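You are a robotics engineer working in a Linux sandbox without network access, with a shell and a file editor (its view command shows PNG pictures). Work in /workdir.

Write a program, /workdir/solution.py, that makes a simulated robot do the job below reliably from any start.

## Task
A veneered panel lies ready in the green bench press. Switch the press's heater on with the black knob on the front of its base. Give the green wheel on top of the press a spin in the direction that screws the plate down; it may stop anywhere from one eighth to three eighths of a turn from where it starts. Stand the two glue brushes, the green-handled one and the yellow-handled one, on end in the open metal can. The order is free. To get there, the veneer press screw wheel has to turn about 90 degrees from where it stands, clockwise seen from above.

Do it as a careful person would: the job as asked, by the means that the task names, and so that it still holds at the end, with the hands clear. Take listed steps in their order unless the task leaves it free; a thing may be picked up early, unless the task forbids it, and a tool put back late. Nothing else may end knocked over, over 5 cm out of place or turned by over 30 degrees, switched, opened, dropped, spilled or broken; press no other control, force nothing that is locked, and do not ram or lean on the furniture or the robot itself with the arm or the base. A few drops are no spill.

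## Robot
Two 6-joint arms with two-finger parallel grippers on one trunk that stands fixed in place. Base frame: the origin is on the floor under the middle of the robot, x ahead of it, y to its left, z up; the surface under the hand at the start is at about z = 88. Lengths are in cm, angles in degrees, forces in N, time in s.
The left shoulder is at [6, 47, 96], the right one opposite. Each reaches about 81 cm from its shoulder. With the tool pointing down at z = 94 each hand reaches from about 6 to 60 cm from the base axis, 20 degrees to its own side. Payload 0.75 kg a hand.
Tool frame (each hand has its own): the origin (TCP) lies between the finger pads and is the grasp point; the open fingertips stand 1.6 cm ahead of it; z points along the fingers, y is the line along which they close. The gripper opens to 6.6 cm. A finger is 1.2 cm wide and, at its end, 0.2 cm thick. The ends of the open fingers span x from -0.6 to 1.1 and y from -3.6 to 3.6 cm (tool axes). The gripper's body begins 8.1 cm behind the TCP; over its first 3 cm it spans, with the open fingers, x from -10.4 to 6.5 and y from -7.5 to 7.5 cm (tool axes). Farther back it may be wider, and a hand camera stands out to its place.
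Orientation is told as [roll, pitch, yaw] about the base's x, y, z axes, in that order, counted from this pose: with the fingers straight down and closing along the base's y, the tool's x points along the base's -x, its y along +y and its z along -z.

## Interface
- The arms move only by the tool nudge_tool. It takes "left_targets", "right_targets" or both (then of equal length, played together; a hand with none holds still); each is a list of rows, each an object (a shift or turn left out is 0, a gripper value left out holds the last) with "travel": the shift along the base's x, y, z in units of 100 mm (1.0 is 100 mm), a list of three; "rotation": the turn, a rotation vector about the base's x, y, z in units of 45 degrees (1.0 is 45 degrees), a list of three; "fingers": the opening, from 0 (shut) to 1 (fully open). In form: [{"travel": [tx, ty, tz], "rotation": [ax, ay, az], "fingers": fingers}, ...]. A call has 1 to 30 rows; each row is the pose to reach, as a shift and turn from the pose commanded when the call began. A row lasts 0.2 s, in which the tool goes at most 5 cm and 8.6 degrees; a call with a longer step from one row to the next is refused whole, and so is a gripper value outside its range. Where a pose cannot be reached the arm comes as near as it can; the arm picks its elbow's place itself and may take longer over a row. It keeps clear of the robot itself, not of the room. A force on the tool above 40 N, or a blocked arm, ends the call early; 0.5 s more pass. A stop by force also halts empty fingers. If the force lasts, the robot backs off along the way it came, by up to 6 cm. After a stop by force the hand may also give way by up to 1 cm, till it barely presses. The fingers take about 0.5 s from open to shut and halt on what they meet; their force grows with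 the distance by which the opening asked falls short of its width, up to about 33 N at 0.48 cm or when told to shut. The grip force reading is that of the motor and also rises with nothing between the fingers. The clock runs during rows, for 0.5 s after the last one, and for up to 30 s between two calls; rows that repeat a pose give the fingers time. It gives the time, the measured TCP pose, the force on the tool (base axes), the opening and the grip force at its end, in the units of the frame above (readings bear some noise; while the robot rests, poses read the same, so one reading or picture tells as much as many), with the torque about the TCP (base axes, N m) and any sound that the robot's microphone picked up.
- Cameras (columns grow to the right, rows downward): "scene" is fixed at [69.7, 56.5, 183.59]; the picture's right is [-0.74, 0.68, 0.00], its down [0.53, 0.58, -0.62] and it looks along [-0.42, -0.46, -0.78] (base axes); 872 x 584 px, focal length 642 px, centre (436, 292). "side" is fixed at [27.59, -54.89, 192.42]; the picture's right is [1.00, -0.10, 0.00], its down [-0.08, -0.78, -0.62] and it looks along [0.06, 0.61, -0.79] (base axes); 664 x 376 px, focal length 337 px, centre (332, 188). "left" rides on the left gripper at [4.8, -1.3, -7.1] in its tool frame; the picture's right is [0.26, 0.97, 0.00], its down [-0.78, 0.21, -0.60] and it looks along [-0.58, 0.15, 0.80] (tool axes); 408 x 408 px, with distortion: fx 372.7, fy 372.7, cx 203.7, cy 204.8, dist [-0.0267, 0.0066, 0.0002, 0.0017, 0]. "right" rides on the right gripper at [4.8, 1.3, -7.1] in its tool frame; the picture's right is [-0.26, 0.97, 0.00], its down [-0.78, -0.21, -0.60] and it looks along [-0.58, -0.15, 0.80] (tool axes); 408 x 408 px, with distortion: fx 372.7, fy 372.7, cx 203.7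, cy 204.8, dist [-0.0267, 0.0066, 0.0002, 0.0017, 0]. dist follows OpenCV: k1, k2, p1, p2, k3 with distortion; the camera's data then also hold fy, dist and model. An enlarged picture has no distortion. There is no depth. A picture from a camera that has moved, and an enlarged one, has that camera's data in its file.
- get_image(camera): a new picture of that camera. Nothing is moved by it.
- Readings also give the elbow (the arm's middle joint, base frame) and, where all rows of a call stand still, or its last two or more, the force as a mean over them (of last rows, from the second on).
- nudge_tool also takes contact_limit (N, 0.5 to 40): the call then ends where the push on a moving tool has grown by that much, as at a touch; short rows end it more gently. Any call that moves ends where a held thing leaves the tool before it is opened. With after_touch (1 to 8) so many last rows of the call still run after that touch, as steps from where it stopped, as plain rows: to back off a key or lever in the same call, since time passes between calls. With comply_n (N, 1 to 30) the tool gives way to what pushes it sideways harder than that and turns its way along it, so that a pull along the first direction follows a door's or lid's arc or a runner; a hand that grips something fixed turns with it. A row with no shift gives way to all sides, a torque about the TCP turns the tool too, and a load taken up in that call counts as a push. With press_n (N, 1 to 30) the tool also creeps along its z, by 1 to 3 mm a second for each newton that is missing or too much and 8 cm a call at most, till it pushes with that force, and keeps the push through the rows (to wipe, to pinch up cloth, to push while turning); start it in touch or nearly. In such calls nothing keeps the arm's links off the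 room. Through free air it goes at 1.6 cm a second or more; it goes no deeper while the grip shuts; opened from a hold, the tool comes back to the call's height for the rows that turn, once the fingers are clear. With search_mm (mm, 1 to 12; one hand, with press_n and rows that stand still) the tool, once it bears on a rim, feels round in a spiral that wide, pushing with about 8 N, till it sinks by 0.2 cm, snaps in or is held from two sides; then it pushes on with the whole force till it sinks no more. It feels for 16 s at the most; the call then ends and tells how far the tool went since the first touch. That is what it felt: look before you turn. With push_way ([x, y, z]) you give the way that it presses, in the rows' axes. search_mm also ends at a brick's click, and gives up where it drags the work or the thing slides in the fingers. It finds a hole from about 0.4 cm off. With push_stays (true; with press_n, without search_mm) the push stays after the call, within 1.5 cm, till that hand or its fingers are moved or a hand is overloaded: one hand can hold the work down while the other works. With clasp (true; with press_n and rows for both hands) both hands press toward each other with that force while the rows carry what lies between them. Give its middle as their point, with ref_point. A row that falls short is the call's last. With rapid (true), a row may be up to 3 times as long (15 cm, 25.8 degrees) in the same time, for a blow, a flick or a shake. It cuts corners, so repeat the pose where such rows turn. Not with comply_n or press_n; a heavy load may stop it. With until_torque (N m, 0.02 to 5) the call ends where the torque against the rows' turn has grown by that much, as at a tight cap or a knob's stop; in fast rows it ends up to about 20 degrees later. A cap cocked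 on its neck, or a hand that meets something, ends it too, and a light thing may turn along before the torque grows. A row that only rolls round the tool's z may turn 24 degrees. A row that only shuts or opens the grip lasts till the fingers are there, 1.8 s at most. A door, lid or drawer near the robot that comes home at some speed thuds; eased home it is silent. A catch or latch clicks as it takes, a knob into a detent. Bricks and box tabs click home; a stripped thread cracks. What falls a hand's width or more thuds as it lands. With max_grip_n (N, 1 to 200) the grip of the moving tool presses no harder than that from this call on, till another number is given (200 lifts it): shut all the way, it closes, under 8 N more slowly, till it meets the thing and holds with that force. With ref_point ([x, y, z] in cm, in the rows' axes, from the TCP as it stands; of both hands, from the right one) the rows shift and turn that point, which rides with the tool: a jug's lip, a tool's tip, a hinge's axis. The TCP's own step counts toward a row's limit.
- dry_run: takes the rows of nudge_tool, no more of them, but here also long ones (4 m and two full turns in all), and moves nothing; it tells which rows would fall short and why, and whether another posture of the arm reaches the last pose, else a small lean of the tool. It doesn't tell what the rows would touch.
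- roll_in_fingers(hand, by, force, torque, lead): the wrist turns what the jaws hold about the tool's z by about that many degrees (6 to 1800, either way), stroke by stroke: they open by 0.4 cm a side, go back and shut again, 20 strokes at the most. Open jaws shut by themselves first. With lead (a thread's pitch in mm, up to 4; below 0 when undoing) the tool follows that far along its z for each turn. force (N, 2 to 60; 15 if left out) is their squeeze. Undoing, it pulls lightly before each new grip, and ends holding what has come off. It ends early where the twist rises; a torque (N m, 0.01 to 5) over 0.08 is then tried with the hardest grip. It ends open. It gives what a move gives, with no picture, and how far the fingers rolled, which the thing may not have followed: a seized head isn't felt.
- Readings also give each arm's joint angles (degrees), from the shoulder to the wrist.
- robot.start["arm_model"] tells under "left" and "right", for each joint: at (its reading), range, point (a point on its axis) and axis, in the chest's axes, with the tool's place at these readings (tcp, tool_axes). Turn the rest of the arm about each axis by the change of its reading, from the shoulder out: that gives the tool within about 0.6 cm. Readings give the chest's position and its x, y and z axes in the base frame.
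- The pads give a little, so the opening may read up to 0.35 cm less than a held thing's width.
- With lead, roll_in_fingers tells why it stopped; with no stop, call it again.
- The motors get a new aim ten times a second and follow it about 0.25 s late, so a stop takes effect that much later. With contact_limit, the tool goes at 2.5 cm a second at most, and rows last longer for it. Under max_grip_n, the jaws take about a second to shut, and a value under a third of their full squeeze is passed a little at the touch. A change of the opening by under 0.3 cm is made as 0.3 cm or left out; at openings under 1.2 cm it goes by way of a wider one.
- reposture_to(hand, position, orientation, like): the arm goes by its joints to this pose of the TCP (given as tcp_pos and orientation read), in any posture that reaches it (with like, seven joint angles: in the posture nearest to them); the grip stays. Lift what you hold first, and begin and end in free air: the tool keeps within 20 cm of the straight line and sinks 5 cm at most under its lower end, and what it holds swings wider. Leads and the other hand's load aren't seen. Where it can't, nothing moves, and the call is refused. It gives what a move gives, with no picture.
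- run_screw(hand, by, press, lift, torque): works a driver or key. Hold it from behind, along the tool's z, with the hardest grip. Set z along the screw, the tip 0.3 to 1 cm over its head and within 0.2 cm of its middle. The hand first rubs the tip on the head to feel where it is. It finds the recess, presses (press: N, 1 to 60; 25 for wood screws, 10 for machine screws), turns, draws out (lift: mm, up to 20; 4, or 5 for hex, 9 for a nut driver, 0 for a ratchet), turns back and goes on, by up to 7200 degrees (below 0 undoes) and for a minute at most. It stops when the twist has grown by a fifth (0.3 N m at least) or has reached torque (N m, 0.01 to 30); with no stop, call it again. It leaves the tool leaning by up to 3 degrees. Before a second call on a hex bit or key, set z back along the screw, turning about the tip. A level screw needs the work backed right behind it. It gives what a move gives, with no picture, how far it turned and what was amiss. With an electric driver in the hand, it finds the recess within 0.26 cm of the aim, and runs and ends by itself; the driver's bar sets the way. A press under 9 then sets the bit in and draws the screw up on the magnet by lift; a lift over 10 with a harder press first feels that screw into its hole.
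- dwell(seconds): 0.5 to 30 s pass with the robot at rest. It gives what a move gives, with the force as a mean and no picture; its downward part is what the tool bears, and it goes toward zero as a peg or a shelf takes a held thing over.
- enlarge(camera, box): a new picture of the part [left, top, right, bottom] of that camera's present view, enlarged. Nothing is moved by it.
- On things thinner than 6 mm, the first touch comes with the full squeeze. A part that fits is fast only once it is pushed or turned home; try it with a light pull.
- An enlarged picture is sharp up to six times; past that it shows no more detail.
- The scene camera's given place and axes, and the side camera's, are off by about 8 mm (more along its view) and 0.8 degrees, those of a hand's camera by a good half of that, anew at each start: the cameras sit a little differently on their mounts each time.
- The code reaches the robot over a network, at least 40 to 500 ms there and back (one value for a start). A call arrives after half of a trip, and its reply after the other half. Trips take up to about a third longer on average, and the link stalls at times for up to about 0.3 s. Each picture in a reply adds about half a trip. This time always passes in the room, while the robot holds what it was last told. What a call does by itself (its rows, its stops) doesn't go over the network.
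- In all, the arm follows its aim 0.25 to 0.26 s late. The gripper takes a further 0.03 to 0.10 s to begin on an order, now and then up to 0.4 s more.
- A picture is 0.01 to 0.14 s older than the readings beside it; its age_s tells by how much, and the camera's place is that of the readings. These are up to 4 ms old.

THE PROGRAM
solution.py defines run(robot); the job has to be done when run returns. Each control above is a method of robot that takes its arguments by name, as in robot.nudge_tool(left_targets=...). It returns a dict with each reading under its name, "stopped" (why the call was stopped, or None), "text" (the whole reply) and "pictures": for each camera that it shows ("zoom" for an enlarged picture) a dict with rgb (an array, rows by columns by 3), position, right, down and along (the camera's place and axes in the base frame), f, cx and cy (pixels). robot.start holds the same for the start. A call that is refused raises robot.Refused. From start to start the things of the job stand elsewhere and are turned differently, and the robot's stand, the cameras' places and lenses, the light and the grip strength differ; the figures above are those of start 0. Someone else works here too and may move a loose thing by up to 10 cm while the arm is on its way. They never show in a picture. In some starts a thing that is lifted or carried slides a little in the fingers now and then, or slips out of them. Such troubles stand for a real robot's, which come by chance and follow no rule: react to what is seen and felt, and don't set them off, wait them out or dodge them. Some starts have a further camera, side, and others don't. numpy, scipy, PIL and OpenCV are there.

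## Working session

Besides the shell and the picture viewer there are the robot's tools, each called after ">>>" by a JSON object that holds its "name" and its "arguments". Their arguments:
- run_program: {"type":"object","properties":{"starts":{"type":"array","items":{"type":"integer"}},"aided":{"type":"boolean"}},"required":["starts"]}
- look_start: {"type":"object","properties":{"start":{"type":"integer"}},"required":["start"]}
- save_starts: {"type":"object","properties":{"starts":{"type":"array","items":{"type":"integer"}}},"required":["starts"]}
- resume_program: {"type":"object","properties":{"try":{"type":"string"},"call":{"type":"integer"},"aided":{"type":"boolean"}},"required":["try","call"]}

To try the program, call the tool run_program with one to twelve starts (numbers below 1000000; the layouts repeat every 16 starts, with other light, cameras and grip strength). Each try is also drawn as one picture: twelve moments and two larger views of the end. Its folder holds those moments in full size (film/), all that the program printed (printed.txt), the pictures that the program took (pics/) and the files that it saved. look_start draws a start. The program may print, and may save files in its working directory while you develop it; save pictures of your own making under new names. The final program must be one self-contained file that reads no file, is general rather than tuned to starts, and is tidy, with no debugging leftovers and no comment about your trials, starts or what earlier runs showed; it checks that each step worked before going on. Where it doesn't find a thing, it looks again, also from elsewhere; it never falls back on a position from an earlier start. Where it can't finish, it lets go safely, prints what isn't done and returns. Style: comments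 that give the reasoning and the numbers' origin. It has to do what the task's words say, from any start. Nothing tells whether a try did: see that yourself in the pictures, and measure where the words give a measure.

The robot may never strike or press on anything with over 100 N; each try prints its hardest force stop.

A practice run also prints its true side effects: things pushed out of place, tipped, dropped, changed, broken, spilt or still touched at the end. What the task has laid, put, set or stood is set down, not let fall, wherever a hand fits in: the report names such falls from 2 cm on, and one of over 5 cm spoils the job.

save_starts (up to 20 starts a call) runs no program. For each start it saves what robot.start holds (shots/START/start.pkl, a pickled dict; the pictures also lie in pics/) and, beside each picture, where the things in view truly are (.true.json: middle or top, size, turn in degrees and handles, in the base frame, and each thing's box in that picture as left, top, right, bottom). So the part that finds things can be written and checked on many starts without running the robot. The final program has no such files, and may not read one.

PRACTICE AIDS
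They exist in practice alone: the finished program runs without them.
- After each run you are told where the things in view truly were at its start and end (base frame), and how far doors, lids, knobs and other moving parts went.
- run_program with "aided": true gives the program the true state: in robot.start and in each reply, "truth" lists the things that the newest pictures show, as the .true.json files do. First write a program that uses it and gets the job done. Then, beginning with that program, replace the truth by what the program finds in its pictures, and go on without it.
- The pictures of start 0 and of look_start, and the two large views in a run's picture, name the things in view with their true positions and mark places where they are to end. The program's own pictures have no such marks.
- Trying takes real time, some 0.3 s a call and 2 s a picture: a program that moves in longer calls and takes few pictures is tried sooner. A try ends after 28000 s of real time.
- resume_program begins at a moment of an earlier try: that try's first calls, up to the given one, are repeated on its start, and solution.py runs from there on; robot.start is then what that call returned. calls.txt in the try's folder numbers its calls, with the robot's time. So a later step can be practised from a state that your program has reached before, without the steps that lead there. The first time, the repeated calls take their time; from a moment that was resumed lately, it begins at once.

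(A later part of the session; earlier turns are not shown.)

```bash
cd /workdir && cat src/c_arm.py src/d_job.py
```

```text
# ------------------------------------------------------------------------------ what is where

def gap_to_cylinder(points, axis, radius, bottom, top):
    out = np.hypot(points[:, 0] - axis[0], points[:, 1] - axis[1]) - radius
    over = np.maximum(points[:, 2] - top, bottom - points[:, 2])
    return (np.hypot(np.maximum(out, 0), np.maximum(over, 0))
            + np.minimum(np.maximum(out, over), 0)).min()


def gap_to_box(points, half_x, half_y, top):
    out = np.c_[abs(points[:, :2]) - [half_x, half_y], points[:, 2] - top]
    return (np.linalg.norm(np.maximum(out, 0), axis=1) + np.minimum(out.max(1), 0)).min()


def gap_to_brush(points, brush):
    along = np.clip((points - brush.centre) @ brush.way, -BRUSH_LENGTH / 2, BRUSH_LENGTH / 2)
    return np.linalg.norm(points - brush.centre - along[:, None] * brush.way, axis=1).min() - 0.9


class Room:
    """The latest known places of the things, and how far points are from them."""

    def __init__(self):
        self.wheel = None
        self.can = None
        self.lying = {}
        self.standing = {}

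    def press_gap(self, points):
        if self.wheel is None:
            return np.inf
        local = points - at_height(self.wheel, 0)
        # Base, platen, frame, and the wheel with its handle.
        return min(gap_to_box(local, 15, 19, 96), gap_to_box(local, 13, 15, 105),
                   gap_to_box(local, 3.5, 20.5, 121),
                   gap_to_cylinder(points, self.wheel, 11.2, 120.5, 129))

    def can_gap(self, points):
        if self.can is None:
            return np.inf
        return gap_to_cylinder(points, self.can, CAN_RADIUS, 0, CAN_TOP)

    def standing_gap(self, points):
        return min((gap_to_brush(points, brush) for brush in self.standing.values()),
                   default=np.inf)

    def gap(self, points):
        return min(self.press_gap(points), self.can_gap(points), self.standing_gap(points))


# -------------------------------------------------------------------------------------- arms

# From robot.start["arm_model"]: lengths of upper arm, forearm and hand, the angle by which the
# upper arm leads its joint's reading, and the ranges of the six joints.
UPPER_ARM, FOREARM, HAND, LEAD = 30.59, 30.0, 20.0, 11.27
JOINT_LOW = np.array([-175, -104, 2, -175, -105, -175.0])
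JOINT_HIGH = np.array([175, 70, 178, 175, 126, 175.0])
ROW_SHIFT, ROW_TURN, CALL_ROWS = 3.5, 7.5, 30  # a row may take 5 cm and 8.6 degrees
NOTHING = np.zeros((0, 3))


class Arm:
    """Kinematics, moves and the camera of one arm."""

    def __init__(self, robot, side):
        self.robot, self.side = robot, side
        self.mirror = 1 if side == "right" else -1
        self.shoulder = np.array([6.0, -47.0 * self.mirror, 96.0])
        self.reply = robot.start
        self.home = self.pose
        self.load = NOTHING  # points of what the fingers hold, in the tool frame
        self.finger_views = [(Picture(robot.start["pictures"][side]), self.pose)]
        self.camera_shift = camera_shift(self.finger_views)

    @property
    def pose(self):
        roll, pitch, yaw = self.reply[self.side + "_orientation"]
        axes = turn(EZ * yaw) @ turn(EY * pitch) @ turn(EX * roll) @ tool_axes(0, 0)
        return np.array(self.reply[self.side + "_tcp_pos"], float), axes

    @property
    def joints(self):
        return np.array(self.reply[self.side + "_joint angles"], float)[[0, 1, 3, 4, 5, 6]]

    @property
    def opening(self):
        return self.reply[self.side + "_grip_width"]

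    def pose_at(self, q):
        upper, fore = np.radians([q[1] + LEAD, q[1] + q[2]])
        swing = turn(EZ * q[0] * self.mirror)
        axes = (swing @ turn(EY * (q[1] + q[2])) @ turn(EZ * q[3] * self.mirror)
                @ turn(EY * q[4]) @ turn(EZ * q[5] * self.mirror))
        wrist = swing @ [UPPER_ARM * np.sin(upper) + FOREARM * np.sin(fore), 0,
                         UPPER_ARM * np.cos(upper) + FOREARM * np.cos(fore)]
        return self.shoulder + wrist + HAND * axes[:, 2], axes

    def joints_for(self, pose):
        """Joint angles with the elbow up and the wrist bent as at the start, or None."""
        wrist = pose[0] - HAND * pose[1][:, 2] - self.shoulder
        span = np.linalg.norm(wrist)
        if not 5 < span < UPPER_ARM + FOREARM:
            return None
        swing = azimuth_of(wrist)
        upper = np.degrees(
            np.arctan2(np.hypot(wrist[0], wrist[1]), wrist[2])
            - np.arccos((UPPER_ARM ** 2 + span ** 2 - FOREARM ** 2) / (2 * UPPER_ARM * span)))
        bend = np.degrees(
            np.arccos((span ** 2 - UPPER_ARM ** 2 - FOREARM ** 2) / (2 * UPPER_ARM * FOREARM)))
        rest = (turn(EZ * swing) @ turn(EY * (upper + bend))).T @ pose[1]
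        q = np.array([swing * self.mirror, upper - LEAD, bend + LEAD,
                      self.mirror * azimuth_of(rest[:, 2]),
                      np.degrees(np.arccos(np.clip(rest[2, 2], -1, 1))),
                      self.mirror * azimuth_of([-rest[2, 0], rest[2, 1]])])
        return q if min((q - JOINT_LOW).min(), (JOINT_HIGH - q).min()) > 5 else None

    def strain(self, *poses):
        """How awkward a run of poses is: 0 is easy, infinite is out of reach.

        A stretched elbow turns the joints' friction into large force readings, and a straight
        wrist has to spin round for small moves.
        """
        qs = [self.joints_for(pose) for pose in poses]
        if any(q is None or q[2] < 33 or q[4] < 10 for q in qs):
            return np.inf
        leap = abs(np.diff(qs, axis=0)).max(initial=0)
        if leap > 90:
            return np.inf
        return leap / 60 + max(max(0, 55 - q[2]) / 10 + max(0, 30 - q[4]) / 10
                               + max(0, q[4] - 112) / 10 + max(0, abs(q[3]) - 140) / 15
                               + max(0, abs(q[5]) - 155) / 10 for q in qs)

    def follow(self, poses, opening=None, rest=0, step=ROW_SHIFT, **options):
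        """Go through poses; False if the robot stopped on the way.

        Rows count from the last command, and are given here from the measured pose. So what the
        soft joints fell short by is added to the command.
        """
        path = [self.pose]
        for place, axes in poses:
            last_place, last_axes = path[-1]
            shift, swing = place - last_place, turn_between(last_axes, axes)
            count = int(max(np.linalg.norm(shift) / step, np.linalg.norm(swing) / ROW_TURN)) + 1
            path += [(last_place + shift * k / count, turn(swing * k / count) @ last_axes)
                     for k in range(1, count + 1)]
        path += [path[-1]] * rest
        for first in range(0, len(path) - 1, CALL_ROWS):
            base_place, base_axes = path[first]
            rows = [{"travel": ((place - base_place) / 10).tolist(),
                     "rotation": (turn_between(base_axes, axes) / 45).tolist()}
                    for place, axes in path[first + 1:first + 1 + CALL_ROWS]]
            if opening is not None:
                rows[0]["fingers"] = opening / FULLY_OPEN
            self.reply = self.robot.nudge_tool(**{self.side + "_targets": rows}, **options)
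            if self.reply["stopped"]:
                return False
        return True

    def go(self, *poses, **options):
        """A move through free air, where a stop means trouble."""
        if not self.follow(poses, **options):
            raise Trouble(self.reply["stopped"])

    def settle(self, pose, within):
        for _ in range(3):
            if np.linalg.norm(self.pose[0] - pose[0]) > within:
                self.go(pose, step=1.0, rest=1)

    def set_fingers(self, opening, **options):
        self.follow([self.pose], opening, rest=2, **options)

    def travel(self, pose, room, opening=None):
        """A long move, even in the joints, and bowed out where that would pass too near things."""
        start, end = self.joints, self.joints_for(pose)
        if end is None:
            raise Trouble("out of reach")
        hull = np.concatenate([hand_points(FULLY_OPEN), self.load])

        def joint_path(bow, count):
            t = np.linspace(0, 1, count)[:, None]
            return start + t * (end - start) + 4 * t * (1 - t) * bow

        def gap(q):
            if min((q - JOINT_LOW).min(), (JOINT_HIGH - q).min(), q[2] - 25, q[4] - 5) < 0:
                return -np.inf
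            points = carried(self.pose_at(q), hull)
            return min(room.gap(points), points[:, 2].min() - BENCH - 8)  # over the bench's clutter

        wanted = min(4.0, gap(start), gap(end)) - 0.5
        bows = np.random.default_rng(0).normal(size=(150, 6)) * [15, 15, 15, 25, 15, 25]
        best = (-np.inf, np.zeros(6))
        for bow in bows * np.linspace(0, 1.2, len(bows))[:, None]:
            least = min(gap(q) for q in joint_path(bow, 25)[1:-1])
            best = max(best, (least, bow), key=lambda entry: entry[0])
            if least >= wanted:
                break
        poses = [self.pose]
        for between in map(self.pose_at, joint_path(best[1], 300)):
            if (np.linalg.norm(between[0] - poses[-1][0]) > 0.85 * ROW_SHIFT
                    or np.linalg.norm(turn_between(poses[-1][1], between[1])) > 0.85 * ROW_TURN):
                poses.append(between)
        self.go(*poses[1:], pose, opening=opening)

    def look(self):
        """A picture of the hand's camera, with its true place and with the hand blanked."""
        data = self.robot.get_image(camera=self.side)["pictures"][self.side]
        if len(self.finger_views) < 3 and self.opening > FULLY_OPEN - 0.1:
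            self.finger_views.append((Picture(data), self.pose))
            self.camera_shift = camera_shift(self.finger_views)
        picture = Picture(data, self.pose[1] @ self.camera_shift)
        for points in (finger_points(self.opening, 1), finger_points(self.opening, -1), self.load):
            if len(points):
                picture.hide(carried(self.pose, points))
        return picture

    def view_pose(self, target, room, distance=37.0, swing=0.0):
        """A pose from which the camera sees a place from above, between the open fingertips."""
        camera = np.array([4.8, 1.3 * self.mirror, -7.1])
        sight = unit(PAD - camera)
        options = []
        for tilt in range(0, 61, 10):
            axes = tool_axes(azimuth_of(target - self.shoulder) + swing, tilt)
            for nearer in (0.0, 4.0, 8.0):
                pose = target - axes @ (camera + (distance - nearer) * sight), axes
                points = carried(pose, hand_points(FULLY_OPEN))
                if min(room.gap(points), points[:, 2].min() - BENCH - 8) > 4:
                    options.append((self.strain(pose) + tilt / 15 + nearer / 4, pose))
        cost, pose = min(options, key=lambda entry: entry[0], default=(np.inf, None))
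        return pose if cost < np.inf else None


# ------------------------------------------------------------------------- the fixed cameras

def fixed_pictures(robot):
    names = [name for name in ("scene", "side") if name in robot.start["pictures"]]
    return [Picture(robot.get_image(camera=name)["pictures"][name]) for name in names]


def agreed(findings):
    """Mean of the best-scoring place and of those that agree with it, or None."""
    if not findings:
        return None
    best = max(findings, key=lambda entry: entry[1])[0]
    return np.mean([place for place, _ in findings if level_distance(place, best) < 7], 0)


def spot_things(pictures, room):
    """Rough places of wheel and can, searched for all over the bench within reach."""
    if room.wheel is None:
        wheels = [find_circle(picture, "green", np.array([55.0, 5.0, WHEEL_Z]), 38,
                              RIM_RADIUS + 0.2, RIM_RADIUS + 1.7) for picture in pictures]
        room.wheel = agreed([entry for entry in wheels if entry[1] > 0.3])
    cans = [find_circle(picture, "dark", np.array([48.0, -5.0, CAN_TOP]), 36,
                        CAN_MOUTH - 0.5, CAN_MOUTH + 0.2) for picture in pictures]
    can = agreed([entry for entry in cans if entry[1] > 0.55])
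    room.can = room.can if can is None else can


# --------------------------------------------------------------------------------- the wheel

def see_wheel(arm, room):
    """Look at the wheel from before it. Returns the handle's azimuth and updates room.wheel."""
    for aside, back in ((0, 25), (0, 27), (6, 27), (-6, 27), (0, 32)):
        guess = room.wheel
        axes = tool_axes(-20, 57)
        pose = guess + heading(-20) * -back + heading(70) * aside + 7 * EZ, axes
        if arm.strain(pose) == np.inf:
            continue
        arm.travel(pose, room, FULLY_OPEN)
        picture = arm.look()
        seen = find_wheel(picture, guess)
        if seen is None:
            continue
        centre, tilt = seen
        # The wheel is level, so its apparent tilt is the hand's error: take it out about the TCP.
        room.wheel = arm.pose[0] + tilt.T @ (centre - arm.pose[0])
        crank = crank_azimuth(picture, centre, tilt)
        if crank is not None and np.linalg.norm(room.wheel - guess) < 3:
            return crank
    raise Trouble("the wheel and its handle are not seen")


def crank_pose(room, azimuth, dip, yaw):
    """The handle between the pads, 4 cm over the rim; the tool dips a little below level."""
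    axes = tool_axes(yaw, 90 - dip)
    return room.wheel + CRANK_RADIUS * heading(azimuth) + 4 * EZ - axes @ [0.3, 0, 0.3], axes


def crank_stroke(arm, room, start, by):
    """Take the handle lightly, so that it can turn in the fingers, and lead it clockwise."""
    options = []
    for dip in (20, 15, 10, 5):
        for yaw in (-20, -10, -30):
            arc = [crank_pose(room, start - turned, dip, yaw) for turned in np.arange(0, by + 1, 3.1)]
            while len(arc) > 4 and arm.strain(*arc) == np.inf:
                arc.pop()  # the end of the arc may be out of reach
            strain = arm.strain(*arc) + abs(yaw + 20) / 10
            options.append((strain + (by - 3.1 * len(arc)) / 5, dip, yaw, arc))
    cost, dip, yaw, arc = min(options, key=lambda entry: entry[0])
    if cost == np.inf:
        raise Trouble("the wheel's handle is out of reach")
    back = -heading(yaw)
    arm.go(shifted(crank_pose(room, start, dip + 8, yaw), 7 * back + 1.5 * EZ), opening=FULLY_OPEN)
    if arm.follow([shifted(arc[0], 0.4 * EZ)], step=1.5):  # reaching out, the arm sags by that
        arm.set_fingers(0, max_grip_n=10)
        if 1.0 < arm.opening < 2.5:
            arm.follow(arc[1:])
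        arm.set_fingers(FULLY_OPEN, max_grip_n=200)
    place, axes = arm.pose
    arm.follow([(place + 8 * back + 1.5 * EZ, tool_axes(yaw, 82 - dip))])


def turn_wheel(arm, room):
    first = crank = see_wheel(arm, room)
    for _ in range(4):
        crank_stroke(arm, room, crank, 90 - wrap(first - crank))
        crank = see_wheel(arm, room)
        if wrap(first - crank) > 65:
            break
    # The task allows 45 to 135 degrees; 8 are left for the error of the two measurements.
    if not 53 < wrap(first - crank) < 127:
        raise Trouble(f"the wheel has turned by {wrap(first - crank):.0f} degrees")


# ---------------------------------------------------------------------------------- the knob

def knob_pose(plate, axes, angle, back=0.0, up=0.0):
    """The pads on the sides of the knob's bar, when its pointer stands at that angle.

    The fingers come steeply from above, which keeps the hand's body off the bench, and the
    whole hand swings about the knob's axis.
    """
    tool = axes @ turn(EX * angle) @ tool_axes(0, 40)
    return plate - (KNOB_FRONT - 0.6 + back) * axes[:, 0] + up * EZ - tool @ (PAD - 0.1 * EZ), tool


def see_knob(arm, plate, axes):
    picture = arm.look()
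    seen = find_plate(picture, plate, axes)
    if seen is None:
        raise Trouble("the knob's plate is not seen")
    return seen[0], seen[1], pointer_angle(picture, *seen)


def approach_knob(arm, room):
    """Find the plate from afar, from several places if need be."""
    expected = at_height(room.wheel, WHEEL_Z) + KNOB_FROM_WHEEL
    for aside, back, up in ((0, 8, 5), (0, 12, 8), (6, 11, 7), (-6, 11, 7), (12, 11, 7), (-12, 11, 7)):
        guess = expected + aside * EY
        arm.travel(knob_pose(guess, np.eye(3), 0, back, up), room, FULLY_OPEN)
        seen = find_plate(arm.look(), guess, np.eye(3))
        if seen is not None:
            return seen
    raise Trouble("the heater's knob is not seen")


def twist_knob(arm, plate, axes, start):
    """Grip the bar at its present angle and turn it to its stop."""
    # The hand's error changes by over a centimetre as it swings, so the plate's place is taken
    # at three angles, and the turn follows a parabola through these.
    angles, places = (KNOB_ON, 0.0, -KNOB_ON), []
    for angle in angles:
        arm.go(knob_pose(plate, axes, angle, 3.5, 1.2))
        plate, axes, _ = see_knob(arm, plate, axes)
        places.append(plate)
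    parabola = np.polyfit(angles, places, 2)

    def drift(angle):
        return np.array([angle ** 2 - start ** 2, angle - start, 0]) @ parabola

    plate = plate - drift(-KNOB_ON)
    arm.go(knob_pose(plate, axes, start, 3.5, 1.2), knob_pose(plate, axes, start, 1.5, 0.3), opening=4.6)
    plate, axes, _ = see_knob(arm, plate, axes)
    for _ in range(4):
        arm.follow([knob_pose(plate, axes, start)], step=0.7, rest=1)
        plate, axes, _ = see_knob(arm, plate, axes)
        if np.linalg.norm(arm.pose[0] - knob_pose(plate, axes, start)[0]) < 0.3:
            break
    arm.set_fingers(0)
    if 0.5 < arm.opening < 1.5:  # the bar is 1 cm thick
        arm.follow([knob_pose(plate + drift(angle), axes, angle)
                    for angle in np.linspace(start, KNOB_ON + 1, 30)[1:]], rest=1)
    arm.set_fingers(3.3)
    place, tool = arm.pose
    arm.follow([(place - 3.5 * axes[:, 0] + 1.2 * EZ, tool)])
    return plate + drift(0.0), axes


def switch_heater(arm, room):
    plate, axes = approach_knob(arm, room)
    for attempt in range(5):
        arm.go(knob_pose(plate, axes, 0, 4.5, 2), opening=FULLY_OPEN)
        plate, axes, pointer = see_knob(arm, plate, axes)
        if pointer is None:
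            raise Trouble("the knob's pointer is not seen")
        if pointer > KNOB_ON - 8:
            arm.go(knob_pose(plate, axes, 0, 10, 10))
            return
        if attempt < 4:
            plate, axes = twist_knob(arm, plate, axes, max(pointer, -KNOB_ON))
    raise Trouble("the knob does not stay on")
```

```bash
cd /workdir && cat src/e_brush.py src/z_dev.py
```

```text
# ------------------------------------------------------------------ planning a brush's move

# A brush is gripped `length` from the end that will be its foot: sign is +1 where that is the
# bristles. The fingers tilt toward the foot, so that they point a little down, not up, once the
# brush is upright; they may also lean sideways, away from something near. The hand comes in
# along the brush, `slope` cm for each cm down, so that the camera sees all of it.
Grip = namedtuple("Grip", "sign length tilt lean slope")
Placing = namedtuple("Placing", "cost look hover down brush")
GRASP_OPENING = 5.0
LOOK_HEIGHTS = (15.0, 7.0, 2.5)


def grasp_pose(brush, grip, height=0.0):
    """The pose that grips a lying brush, or the one that much higher on the way to it."""
    foot = grip.sign * unit(at_height(brush.way, 0))
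    leaning = turn(foot * grip.lean)
    axes = leaning @ tool_axes(azimuth_of(foot), grip.tilt)
    point = brush.centre + grip.sign * brush.way * (BRUSH_LENGTH / 2 - grip.length)
    back = grip.slope * max(0.0, height - LOOK_HEIGHTS[-1])
    return point - axes @ PAD + height * leaning[:, 2] - back * foot, axes


def foot_way(grip):
    """Direction from the pads to the held brush's foot, in the tool frame."""
    return turn(EY * grip.tilt) @ -EX


def held_points(grip):
    along = np.linspace(grip.length - BRUSH_LENGTH, grip.length, 10)[:, None] * foot_way(grip)
    return (PAD + along[:, None] + lattice((-0.6, 0.6), (-0.9, 0.9), (-0.4, 0.4))).reshape(-1, 3)


def plan_placing(arm, room, grip):
    """The easiest way to stand a brush that is held so, or None.

    Its foot goes 1.8 cm off the middle of the floor and it leans 10 degrees that way. Let go,
    it sinks a few degrees more onto the rim, and leaves the can's other side free.
    """
    hull = hand_points(GRASP_OPENING)
    options = []
    for swing in (-75, -60, -45, -32, -20, -10, 10, 20, 32, 45, 60, 75):
        azimuth = azimuth_of(room.can - arm.shoulder) + swing
        upright = tool_axes(azimuth, 90 - grip.tilt) @ turn(EZ * 180)  # the camera on top
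        for side, extra in ((90, 0), (-90, 0), (45, 0.3), (-45, 0.3), (0, 0.6), (135, 1), (-135, 1)):
            outward = heading(azimuth + side)
            axes = turn(np.cross(EZ, outward) * 10) @ upright
            up = -axes @ foot_way(grip)
            foot = at_height(room.can, CAN_FLOOR) + 1.8 * outward
            down = foot + grip.length * up - axes @ PAD, axes
            hover = shifted(down, (CAN_TOP + 3 - CAN_FLOOR) * EZ - 1.3 * outward)
            look = shifted(hover, -15 * heading(azimuth))
            strain = arm.strain(look, hover, down)
            if strain == np.inf:
                continue
            low, high = carried(down, hull), carried(hover, hull)
            gap = min(room.can_gap(low), low[:, 2].min() - BENCH - 4,
                      room.press_gap(np.concatenate([low, high])) - 2)
            if gap < 0.7:
                continue
            brush = Brush(foot + BRUSH_LENGTH / 2 * up, -grip.sign * up)
            line = brush_points(brush)
            swept = np.concatenate([low, low - 6 * axes[:, 2], line, line + (hover[0] - down[0]) / 2]
                                   + [line + hover[0] - down[0] + share * (look[0] - hover[0])
                                      for share in np.linspace(0, 1, 6)])
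            cost = (strain + extra + 1.5 * max(0, 2.5 - gap)
                    + 2 * max(0, 2.5 - room.standing_gap(swept)))
            options.append(Placing(cost, look, hover, down, brush))
    return min(options, key=lambda placing: placing.cost, default=None)


def grip_options(arm, room, brush, others):
    """All grips that the arm reaches and that keep the hand off the things nearby, with costs."""
    fingers = len(hand_points(GRASP_OPENING)) - len(HAND_BODY)
    # At 14.5 cm the pads lie on the handle or on the ferrule, and stay 4 cm over the can's rim.
    lengths = ((1, 14.5, 0), (-1, 14.5, 0), (1, 16.8, 0.8), (1, 12.5, 1.5), (-1, 12.3, 1.5))
    tilts = ((30, 0), (20, 0.3), (38, 0.6), (10, 0.8), (0, 1.5), (-10, 2.5))
    for sign, length, length_cost in lengths:
        for tilt, tilt_cost in tilts:
            full_slope = np.tan(np.radians(tilt + 7)) + 0.35
            for lean in (0, 10, -10, 20, -20, 28, -28):
                for share, slope_cost in ((1, 0), (0.5, 0.7), (0, 1.5)):
                    grip = Grip(sign, length, tilt, lean, share * full_slope)
                    way_in = [grasp_pose(brush, grip, height) for height in LOOK_HEIGHTS + (0,)]
                    strain = arm.strain(*way_in)
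                    if strain == np.inf:
                        continue
                    way_in += [grasp_pose(brush, grip, height) for height in (11, 4.7)]
                    points = np.array([carried(pose, hand_points(GRASP_OPENING)) for pose in way_in])
                    body_gap = points[:, fingers:, 2].min() - BENCH - 1.5
                    points = points.reshape(-1, 3)
                    gap = min([room.gap(points), room.press_gap(points) - 1.5, body_gap]
                              + [gap_to_brush(points, other) + 1.5 for other in others])
                    if gap > 0.3:
                        yield (strain + length_cost + tilt_cost + slope_cost + (lean / 12) ** 2
                               + 2 * max(0, 3 - gap)), grip


def plan_grip(arm, room, colour):
    """The grip that is easiest for taking the brush and standing it together, or None."""
    others = [brush for name, brush in room.lying.items() if name != colour]
    placings, best = {}, (np.inf, None)
    for cost, grip in sorted(grip_options(arm, room, room.lying[colour], others)):
        if cost >= best[0]:
            break
        key = grip.length, grip.tilt
        if key not in placings:
            placings[key] = plan_placing(arm, room, grip)
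        if placings[key] is not None and cost + placings[key].cost < best[0]:
            best = cost + placings[key].cost, grip
    return best[1]


# ------------------------------------------------------------------------------- the brushes

def survey_brush(arm, room, colour, guess):
    """Look at a place from above until a whole handle of that colour is seen there, or give up."""
    for swing in (0, 0, 30, -30):
        pose = arm.view_pose(at_height(guess, BRUSH_Z), room, swing=swing)
        if pose is None:
            return False
        arm.travel(pose, room, FULLY_OPEN)
        picture = arm.look()
        rough, score = spot_brush(picture, colour, at_height(guess, BRUSH_Z), 20)
        if score < 0.2:
            return False
        brush, ends = fit_brush(picture, colour, rough)
        if brush is not None and ends == 2 and level_distance(brush.centre, guess) < 12:
            room.lying[colour] = brush
            # Taken from the same picture, the can and the other brush share the brush's error.
            can = find_can(picture, at_height(room.can, CAN_TOP), 12)
            room.can = room.can if can is None else can
            for other in set(HANDLE_HALF) - {colour} - set(room.standing):
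                rough, score = spot_brush(picture, other, at_height(guess, BRUSH_Z), 20)
                if score > 0.25:
                    room.lying[other] = rough
            return True
        guess = rough.centre
    return False


def find_brush(arm, room, colour):
    """Try where the brush was, then where the fixed cameras suggest, then the whole bench."""
    if colour in room.lying and survey_brush(arm, room, colour, room.lying[colour].centre):
        return
    room.lying.pop(colour, None)
    arm.travel(arm.home, room, FULLY_OPEN)
    pictures = fixed_pictures(arm.robot)
    spot_things(pictures, room)
    hints = [spot_brush(picture, colour, np.array([48.0, -18.0, BRUSH_Z]), 32) for picture in pictures]
    guesses = [rough.centre for rough, score in sorted(hints, key=lambda hint: -hint[1]) if score > 0.2]
    guesses += [arm.shoulder + reach * heading(arm.mirror * azimuth)
                for reach, azimuths in ((42, (35, 5, 65)), (60, (60, 35, 10))) for azimuth in azimuths]
    if not any(survey_brush(arm, room, colour, guess) for guess in guesses):
        raise Trouble("it is not seen on the bench")


def feel_down(arm, depth):
    """Lower the hand until it meets something; False if it has gone `depth` without."""
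    lowest = arm.pose[0][2] - depth
    for _ in range(4):
        place, axes = arm.pose
        arm.follow([(at_height(place, lowest), axes)], step=0.35, contact_limit=6)
        if not arm.reply["stopped"]:
            return False
        return True
    return True


def pick_brush(arm, room, colour, grip):
    """Come down on the brush, looking at three heights, and lift it. False if that failed."""
    brush = room.lying[colour]
    arm.travel(grasp_pose(brush, grip, LOOK_HEIGHTS[0]), room, FULLY_OPEN)
    for height, doubt in zip(LOOK_HEIGHTS, (7.0, 3.5, 2.5)):
        if height < LOOK_HEIGHTS[0]:
            arm.go(grasp_pose(brush, grip, height), opening=GRASP_OPENING, step=2.0)
        picture = arm.look()
        rough = brush
        if height == LOOK_HEIGHTS[0]:
            rough = spot_brush(picture, colour, at_height(brush.centre, BRUSH_Z), 8)[0]
            if rough.way @ brush.way < 0:
                rough = Brush(rough.centre - (BRUSH_LENGTH - HANDLE_LENGTH) * rough.way, -rough.way)
        seen, ends = fit_brush(picture, colour, rough)
        if (seen is None or not ends or level_distance(seen.centre, brush.centre) > doubt
                or seen.way @ brush.way < np.cos(np.radians(15))):
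            arm.go(grasp_pose(brush, grip, LOOK_HEIGHTS[0]))
            return False
        brush = seen
    arm.settle(grasp_pose(brush, grip, 2.0), 0.4)
    feel_down(arm, 4.0)
    arm.set_fingers(0)
    if not holds(arm):
        arm.set_fingers(GRASP_OPENING)
        arm.go(*(grasp_pose(brush, grip, height) for height in LOOK_HEIGHTS[::-1]))
        return False
    arm.load = held_points(grip)
    arm.follow([grasp_pose(brush, grip, height) for height in LOOK_HEIGHTS[::-1]], step=2.0)
    return holds(arm)


def holds(arm):
    return 0.6 < arm.opening < 2.4  # handles and ferrules are 1.4 to 1.8 cm wide


def stand_brush(arm, room, colour, grip):
    for _ in range(4):
        placing = plan_placing(arm, room, grip)
        arm.travel(placing.look, room)
        can = find_can(arm.look(), at_height(room.can, CAN_TOP), 12)
        if can is None:
            continue
        shift = at_height(can - room.can, 0)
        room.can = can
        if np.linalg.norm(shift) > 4:
            continue
        hover, down = shifted(placing.hover, shift), shifted(placing.down, shift)
        arm.go(hover)
        arm.go(shifted(down, 3 * EZ), step=1.2)
        feel_down(arm, 6.0)
        arm.set_fingers(2.6)
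        arm.set_fingers(GRASP_OPENING)
        arm.load = NOTHING
        place, axes = arm.pose
        arm.go((place - 7 * axes[:, 2], axes), shifted(placing.look, shift))
        arm.set_fingers(FULLY_OPEN)
        arm.look()
        room.standing[colour] = Brush(placing.brush.centre + shift, placing.brush.way)
        room.lying.pop(colour)
        return


def move_brush(arm, room, colour):
    for _ in range(4):
        find_brush(arm, room, colour)
        grip = plan_grip(arm, room, colour)
        if pick_brush(arm, room, colour, grip):
            stand_brush(arm, room, colour, grip)
            return
        arm.load = NOTHING


def run(robot):
    left, right, room = Arm(robot, "left"), Arm(robot, "right"), Room()
    pictures = fixed_pictures(robot)
    spot_things(pictures, room)
    if "w" in PARTS: turn_wheel(left, room)
    if "k" in PARTS: switch_heater(left, room)
    left.travel(left.home, room)
    if "b" in PARTS:
      for colour in HANDLE_HALF:
        move_brush(right, room, colour)
    right.travel(right.home, room)


# ---- development harness
import pickle, traceback, time
np.set_printoptions(precision=2, suppress=True, linewidth=250)
def note(*a):
    open('trace.txt', 'a').write(' '.join(x if isinstance(x, str) else ('%.2f' % x if isinstance(x, float) else str(x)) for x in a).replace('array', '').replace('  ', ' ') + '\n')
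DEV = {'n': 0, 'log': [], 'draw': 0, 'truth': {}}
class Proxy:
    def __init__(s, r):
        s.r = r; s.start = r.start; s.Refused = r.Refused; s.keep(r.start)
    def keep(s, rep):
        for t in rep.get('truth') or []: DEV['truth'][t['name']] = t
    def get_image(s, camera):
        DEV['n'] += 1; rep = s.r.get_image(camera=camera); s.keep(rep)
        B = [(t['name'][0], t['centre'], t.get('yaw'), t.get('tilt')) for t in rep.get('truth') or [] if 'brush' in t['name'] or t['name'] == 'boiler can']
        note('#%d' % DEV['n'], 'pic', camera, str(B).replace(', ', ' ') if B and B != DEV.get('B') else ''); DEV['B'] = B
        return rep
    def nudge_tool(s, **kw):
        DEV['n'] += 1; rep = s.r.nudge_tool(**kw); h = 'left' if 'left_targets' in kw else 'right'
        fr = [f.name for f in traceback.extract_stack()[:-1] if f.name not in ('follow', 'go')][-1]
        o = {k: v for k, v in kw.items() if 'targets' not in k}
        heard = [x for x in rep['text'].split('\n') if x.startswith('heard')]
        note('#%d' % DEV['n'], fr, h[0], 't%.0f' % rep['clock'], 'n%d' % len(kw[h + '_targets']), 'p', np.array(rep[h + '_tcp_pos']), 'F', np.array(rep[h + '_wrist_force']).round().astype(int), 'w', rep[h + '_grip_width'],
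             'q', np.array(rep[h + '_joint angles'])[[0, 1, 3, 4, 5, 6]].round().astype(int), str(o or ''), ('STOP ' + rep['stopped'][:110]) if rep['stopped'] else '', *heard)
        return rep
    def __getattr__(s, k):
        def f(**kw):
            DEV['n'] += 1; note('#%d' % DEV['n'], k); return getattr(s.r, k)(**kw)
        return f
def wrap_log(name, show=lambda a, r: r):
    f = globals()[name]
    def g(*a, **k):
        r = f(*a, **k); note('   ', name, *[x for x in a if isinstance(x, str)], '->', str(show(a, r)).replace('\n', '')); return r
    globals()[name] = g
_fit = fit_outline
def fit_outline(picture, layer, model, spread, reaches, least):
    x, found = _fit(picture, layer, model, spread, reaches, least)
    P, T, r = model(x); P = P + np.reshape(r, (-1, 1)) * unit(np.cross(P - picture.eye, T))
    im = picture.__dict__.setdefault('im', np.array(picture.data['rgb'])[:, :, ::-1].copy())
    for u, f in zip(picture.project(P), found):
        if not np.isnan(u[0]) and abs(u).max() < 2000: cv2.circle(im, tuple((u * 16).astype(int).tolist()), 20, (255, 255, 0) if np.isnan(f) else (255, 0, 255) if f else (0, 0, 255), -1, cv2.LINE_AA, 4)
    cv2.imwrite('fit%03d.jpg' % DEV['n'], im); DEV['fit'] = '| x %s on %d/%d' % (x[3:], np.nansum(found), (~np.isnan(found)).sum()); return x, found
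_look = Arm.look
def look(s):
    p = _look(s); DEV['log'].append(dict(n=DEV['n'], data=p.data, side=s.side, pose=s.pose, w=s.opening, shift=s.camera_shift, load=s.load, truth=dict(DEV['truth']), q=s.joints,
                                         by=[f.name for f in traceback.extract_stack()[:-1]][-1])); return p
Arm.look = look
wf = lambda a, r: str(r) + DEV.get('fit', '')
wrap_log('camera_shift'); wrap_log('find_can', wf); wrap_log('fit_brush', wf); wrap_log('spot_brush', lambda a, r: (r[0].centre, round(azimuth_of(r[0].way)), round(float(r[1]), 2)))
wrap_log('find_wheel', lambda a, r: wf(a, r and r[0])); wrap_log('find_plate', lambda a, r: wf(a, r and (r[0], turn_between(np.eye(3), r[1]))))
wrap_log('crank_azimuth'); wrap_log('pointer_angle'); wrap_log('plan_grip'); wrap_log('spot_things', lambda a, r: (a[1].wheel, a[1].can))
for _n in ('see_standing', 'can_has_moved', 'held_droop'):
    if _n in globals(): wrap_log(_n)
_run = run
def run(robot):
    try: _run(Proxy(robot))
    except Exception: note(traceback.format_exc()); print(traceback.format_exc().splitlines()[-1])
    finally: pickle.dump(DEV['log'], open('log.pkl', 'wb'))
```

```bash
cd /workdir && ls -la e*.py && cat e4.py | head -120; cat tv.py; cat t7.py; cat meas.py; cat tile.py
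```

```text
-rw-r--r-- 1 agent agent 1070 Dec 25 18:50 e1.py
-rw-r--r-- 1 agent agent  760 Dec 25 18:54 e2.py
-rw-r--r-- 1 agent agent 1192 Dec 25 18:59 e3.py
-rw-r--r-- 1 agent agent 2538 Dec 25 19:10 e4.py
-rw-r--r-- 1 agent agent 1442 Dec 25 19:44 e5.py
-rw-r--r-- 1 agent agent 2701 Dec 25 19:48 e6.py
def note(*a): open('trace.txt','a').write(' '.join(str(np.round(x,2)) if not isinstance(x,str) else x for x in a)+'\n')
def run(robot):
    b=Bot(robot); T=robot.start['truth']; L=b.L
    K=np.array(truth(T,'veneer press heater switch')['pivot']); K0=K.copy(); Rp=np.eye(3)
    W=np.array(truth(T,'veneer press screw wheel')['pivot'])
    mount,sc=fit_mount(robot.start['pictures']['left'],*L.pose(),6.6); note('mount',mount,sc)
    Rk=ori([0,-40,0]); pad=np.array([0.3,0,1.0])
    def pose(K,Rp,roll,back,up=0):
        R=Rp@rv(EX*roll)@Rk; return K-Rp[:,0]*(1.85+back)+EZ*up-R@pad,R
    def look(K,Rp,tag):
        c=dict(b.pic('left',tag)); c['position']=c['position']+L.pose()[1]@mount
        K,Rp,v,n,m=fit_plate(c,K,Rp); note(tag,K-K0,vec(Rp),v,n,m,'ptr',*pointer(c,K,Rp),'true',truth(b.truth,'veneer press heater switch')['now']); return K,Rp
    L.go(*pose(K,Rp,0,8,5)); K,Rp=look(K,Rp,'far')
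    Ks={}
    for roll in (45,0,-45):
        L.go(*pose(K,Rp,roll,3.5,1.2)); L.show(); K,Rp=look(K,Rp,str(roll)); Ks[roll]=K
    L.go(*pose(K,Rp,-45,1.5,0.3),f=0.7); K,Rp=look(K,Rp,'n1')
    for i in range(4):
        L.go(*pose(K,Rp,-45,0),step=0.7,hold=1); K,Rp=look(K,Rp,'at'); e=L.pose()[0]-pose(K,Rp,-45,0)[0]; L.show(str(e.round(2)))
        if np.linalg.norm(e)<0.25: break
    L.go(f=0,hold=2); L.show('shut'); b.pic('left')
    co=np.polyfit([-45,0,45],np.array([Ks[-45],Ks[0],Ks[45]])-Ks[-45],2)
    e=L.pose()[0]-pose(K,Rp,-45,0)[0]
    for r0 in (-45,-15,15,45):
        P=[pose(K+e*0+np.array([r*r,r,1])@co,Rp,r,0) for r in np.arange(r0+3,min(r0+31,52),3)]
        L.follow(P); L.show('turn'); b.pic('left'); note('now',truth(b.truth,'veneer press heater switch')['now'])
    L.go(f=0.5,hold=2); L.show('open'); K=K+np.array([2025,45,1])@co
    L.go(*pose(K,Rp,45,3.5,1.2)); L.go(*pose(K,Rp,20,5,2),f=1); look(K,Rp,'after')
    L.go(*pose(K,Rp,0,12,14))
    # wheel
    H=W+[-7.2,0,5.5]
    def wR(yaw): return ori([0,-70,yaw])
    def wp(a,yaw,back=0,up=0):
        R=wR(yaw); return W+7.2*hd(180-a)+EZ*(5.3+up)-hd(yaw)*back-R@np.array([0.3,0,0.3]),R
    L.goq(*wp(0,-20,18,3)); L.show('w0'); b.pic('left')
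    L.go(*wp(0,-20,7,1)); L.show('w1'); b.pic('left')
    L.go(*wp(0,-20)); L.show('w2'); b.pic('left')
    L.go(f=0,hold=2,max_grip_n=10); L.show('shut'); b.pic('left')
    for a0 in (0,45):
        L.follow([wp(a,-20-a*0.1) for a in np.arange(a0+5,a0+46,5)]); L.show('turn'); b.pic('scene'); note('now',truth(b.truth,'veneer press screw wheel')['now'])
    L.go(f=1,hold=2); L.go(*wp(90,-29,8,2)); b.pic('left')
import pickle,sys,time
for f in ('a_head','b_vision'): exec(open(f'src/{f}.py').read())
DRAW=[]
_fit=fit_outline
def fit_outline(picture,layer,model,spread,reaches,least):
    x,found=_fit(picture,layer,model,spread,reaches,least)
    P,T,r=model(x); P=P+np.reshape(r,(-1,1))*unit(np.cross(P-picture.eye,T))
    im=np.array(picture.data['rgb'])[:,:,::-1].copy(); m=np.isnan(picture.layers['bright']); im[m]=im[m]*0.6+np.array([70,0,0])
    for u,f in zip(picture.project(P),found):
        if not np.isnan(u[0]): cv2.circle(im,tuple((u*16).astype(int).tolist()),22,(255,255,0) if np.isnan(f) else (255,0,255) if f else (0,0,255),-1,cv2.LINE_AA,4)
    DRAW.append(im); fit_outline.last=(x,found); return x,found
def show(cols=6,h=260,out='my/t.png'):
    ims=[cv2.resize(i,(h,h),interpolation=cv2.INTER_AREA) for i in DRAW]
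    ims+=[np.zeros((h,h,3),np.uint8)]*(-len(ims)%cols); cv2.imwrite(out,np.vstack([np.hstack(ims[i:i+cols]) for i in range(0,len(ims),cols)]))
def handpic(e,mount,side):
    pose=e['R' if side=='right' else 'L']; w=e['wR' if side=='right' else 'wL']
    p=Picture(e['cam'],pose[1]@mount)
    for s in (1,-1): p.hide(carried(pose,finger_points(w,s)))
    return p
np.set_printoptions(precision=2,suppress=True,linewidth=200)
import pickle,json,glob,time,sys
exec(open('final.py').read()); np.set_printoptions(precision=1,suppress=True,linewidth=200)
def load(s):
    d=pickle.load(open(f'shots/{s}/start.pkl','rb')); T={}
    for f in glob.glob(f'shots/{s}/pics/*.true.json'):
        for t in json.load(open(f))['things']: T[t['name']]=t
    return d,T
def setup(s):
    d,T=load(s)
    class R: start=d
    room=Room(); room.wheel=at_height(T['veneer press screw wheel']['pivot'],WHEEL_Z); room.can=at_height(T['boiler can']['centre'],CAN_TOP)
    for c,n in (('green','glue brush'),('yellow','hide glue brush')): room.lying[c]=Brush(np.array(T[n]['centre']),-heading(T[n]['yaw']))
    return R,room,T
if __name__=='__main__':
  for s in range(16):
    R,room,T=setup(s); arm=Arm(R,'right'); t=time.time(); r2=Room()
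    spot_things([Picture(R.start['pictures'][c]) for c in ('scene','side')],r2); o='%2d %s %s %.1fs'%(s,(r2.wheel-room.wheel)[:2],(r2.can-room.can)[:2],time.time()-t)
    for c in ('green','yellow'):
        t=time.time(); g=plan_grip(arm,room,c)
        if g is None: o+=' NONE'; continue
        p=plan_placing(arm,room,g); room.standing[c]=p.brush; vp=arm.view_pose(room.lying.pop(c).centre,room)
        o+=' | %d %.1f t%d l%d s%.1f place %.1f view %s %.1fs'%(*g,p.cost,vp[0],time.time()-t)
    print(o)
import json,cv2,numpy as np
def cam(f):
    c=json.load(open(f+'.json')); c={k:(np.array(v) if isinstance(v,list) else v) for k,v in c.items()}; c['rgb']=cv2.imread(f+'.png')[:,:,::-1].copy(); return c
def ray(c,u):
    u=np.asarray(u,float); return c['along']+np.multiply.outer((u[...,0]-c['cx'])/c['f'],c['right'])+np.multiply.outer((u[...,1]-c['cy'])/c['f'],c['down'])
def proj(c,P):
    d=np.asarray(P,float)-c['position']; z=d@c['along']
    return np.stack([c['cx']+c['f']*(d@c['right'])/z,c['cy']+c['f']*(d@c['down'])/z],-1)
def ortho(c,O,a,b,ra,rb,s,grid=1):
    A,B=np.meshgrid(np.arange(ra[0],ra[1],1/s),np.arange(rb[0],rb[1],1/s))
    u=proj(c,np.array(O)+A[...,None]*np.array(a)+B[...,None]*np.array(b)).astype(np.float32)
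    im=cv2.remap(c['rgb'][:,:,::-1],u[...,0],u[...,1],cv2.INTER_LINEAR).copy()
    if grid:
      for x in np.arange(np.ceil(ra[0]),ra[1],grid):
        for y in np.arange(np.ceil(rb[0]),rb[1],grid):
            cv2.circle(im,(int((x-ra[0])*s),int((y-rb[0])*s)),2 if (x%5 or y%5) else 3,(255,0,255) if (x%5 or y%5) else (255,0,0),-1)
    return im
if __name__=='__main__':
    d='runs/002_start2/pics/'
    a=ortho(cam(d+'001_zoom'),[58,36,91.6],[0,-1,0],[0,0,-1],(-7,7),(-7,7),36)
    b=ortho(cam(d+'002_zoom'),[73,23,121.5],[0,-1,0],[-1,0,0],(-21,21),(-21,21),12,5)
    c=ortho(cam(d+'003_zoom'),[47.4,-0.9,99],[0,-1,0],[-1,0,0],(-7,7),(-7,7),36)
    e=ortho(cam(d+'005_zoom'),[53.1,-27,89],[1,0,0],[0,-1,0],(-12,12),(-2.5,2.5),63)
    cv2.imwrite('my/t.png',np.vstack([np.hstack([a,b,c]),e[:,:1512]]))
import sys,cv2,numpy as np
out=sys.argv[1]; cols=int(sys.argv[2]); h=int(sys.argv[3]); ims=[]
for f in sys.argv[4:]:
    im=cv2.imread(f); im=cv2.resize(im,(int(im.shape[1]*h/im.shape[0]),h),interpolation=cv2.INTER_AREA)
    p=f.split('/'); cv2.putText(im,(p[-3][:3]+' ' if len(p)>2 else '')+p[-1][:-4],(3,14),0,0.45,(0,0,255),1); ims.append(im)
rows=[np.hstack(ims[i:i+cols]) for i in range(0,len(ims),cols)]
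W=max(r.shape[1] for r in rows)
cv2.imwrite(out,np.vstack([cv2.copyMakeBorder(r,0,0,0,W-r.shape[1],0) for r in rows]))
```

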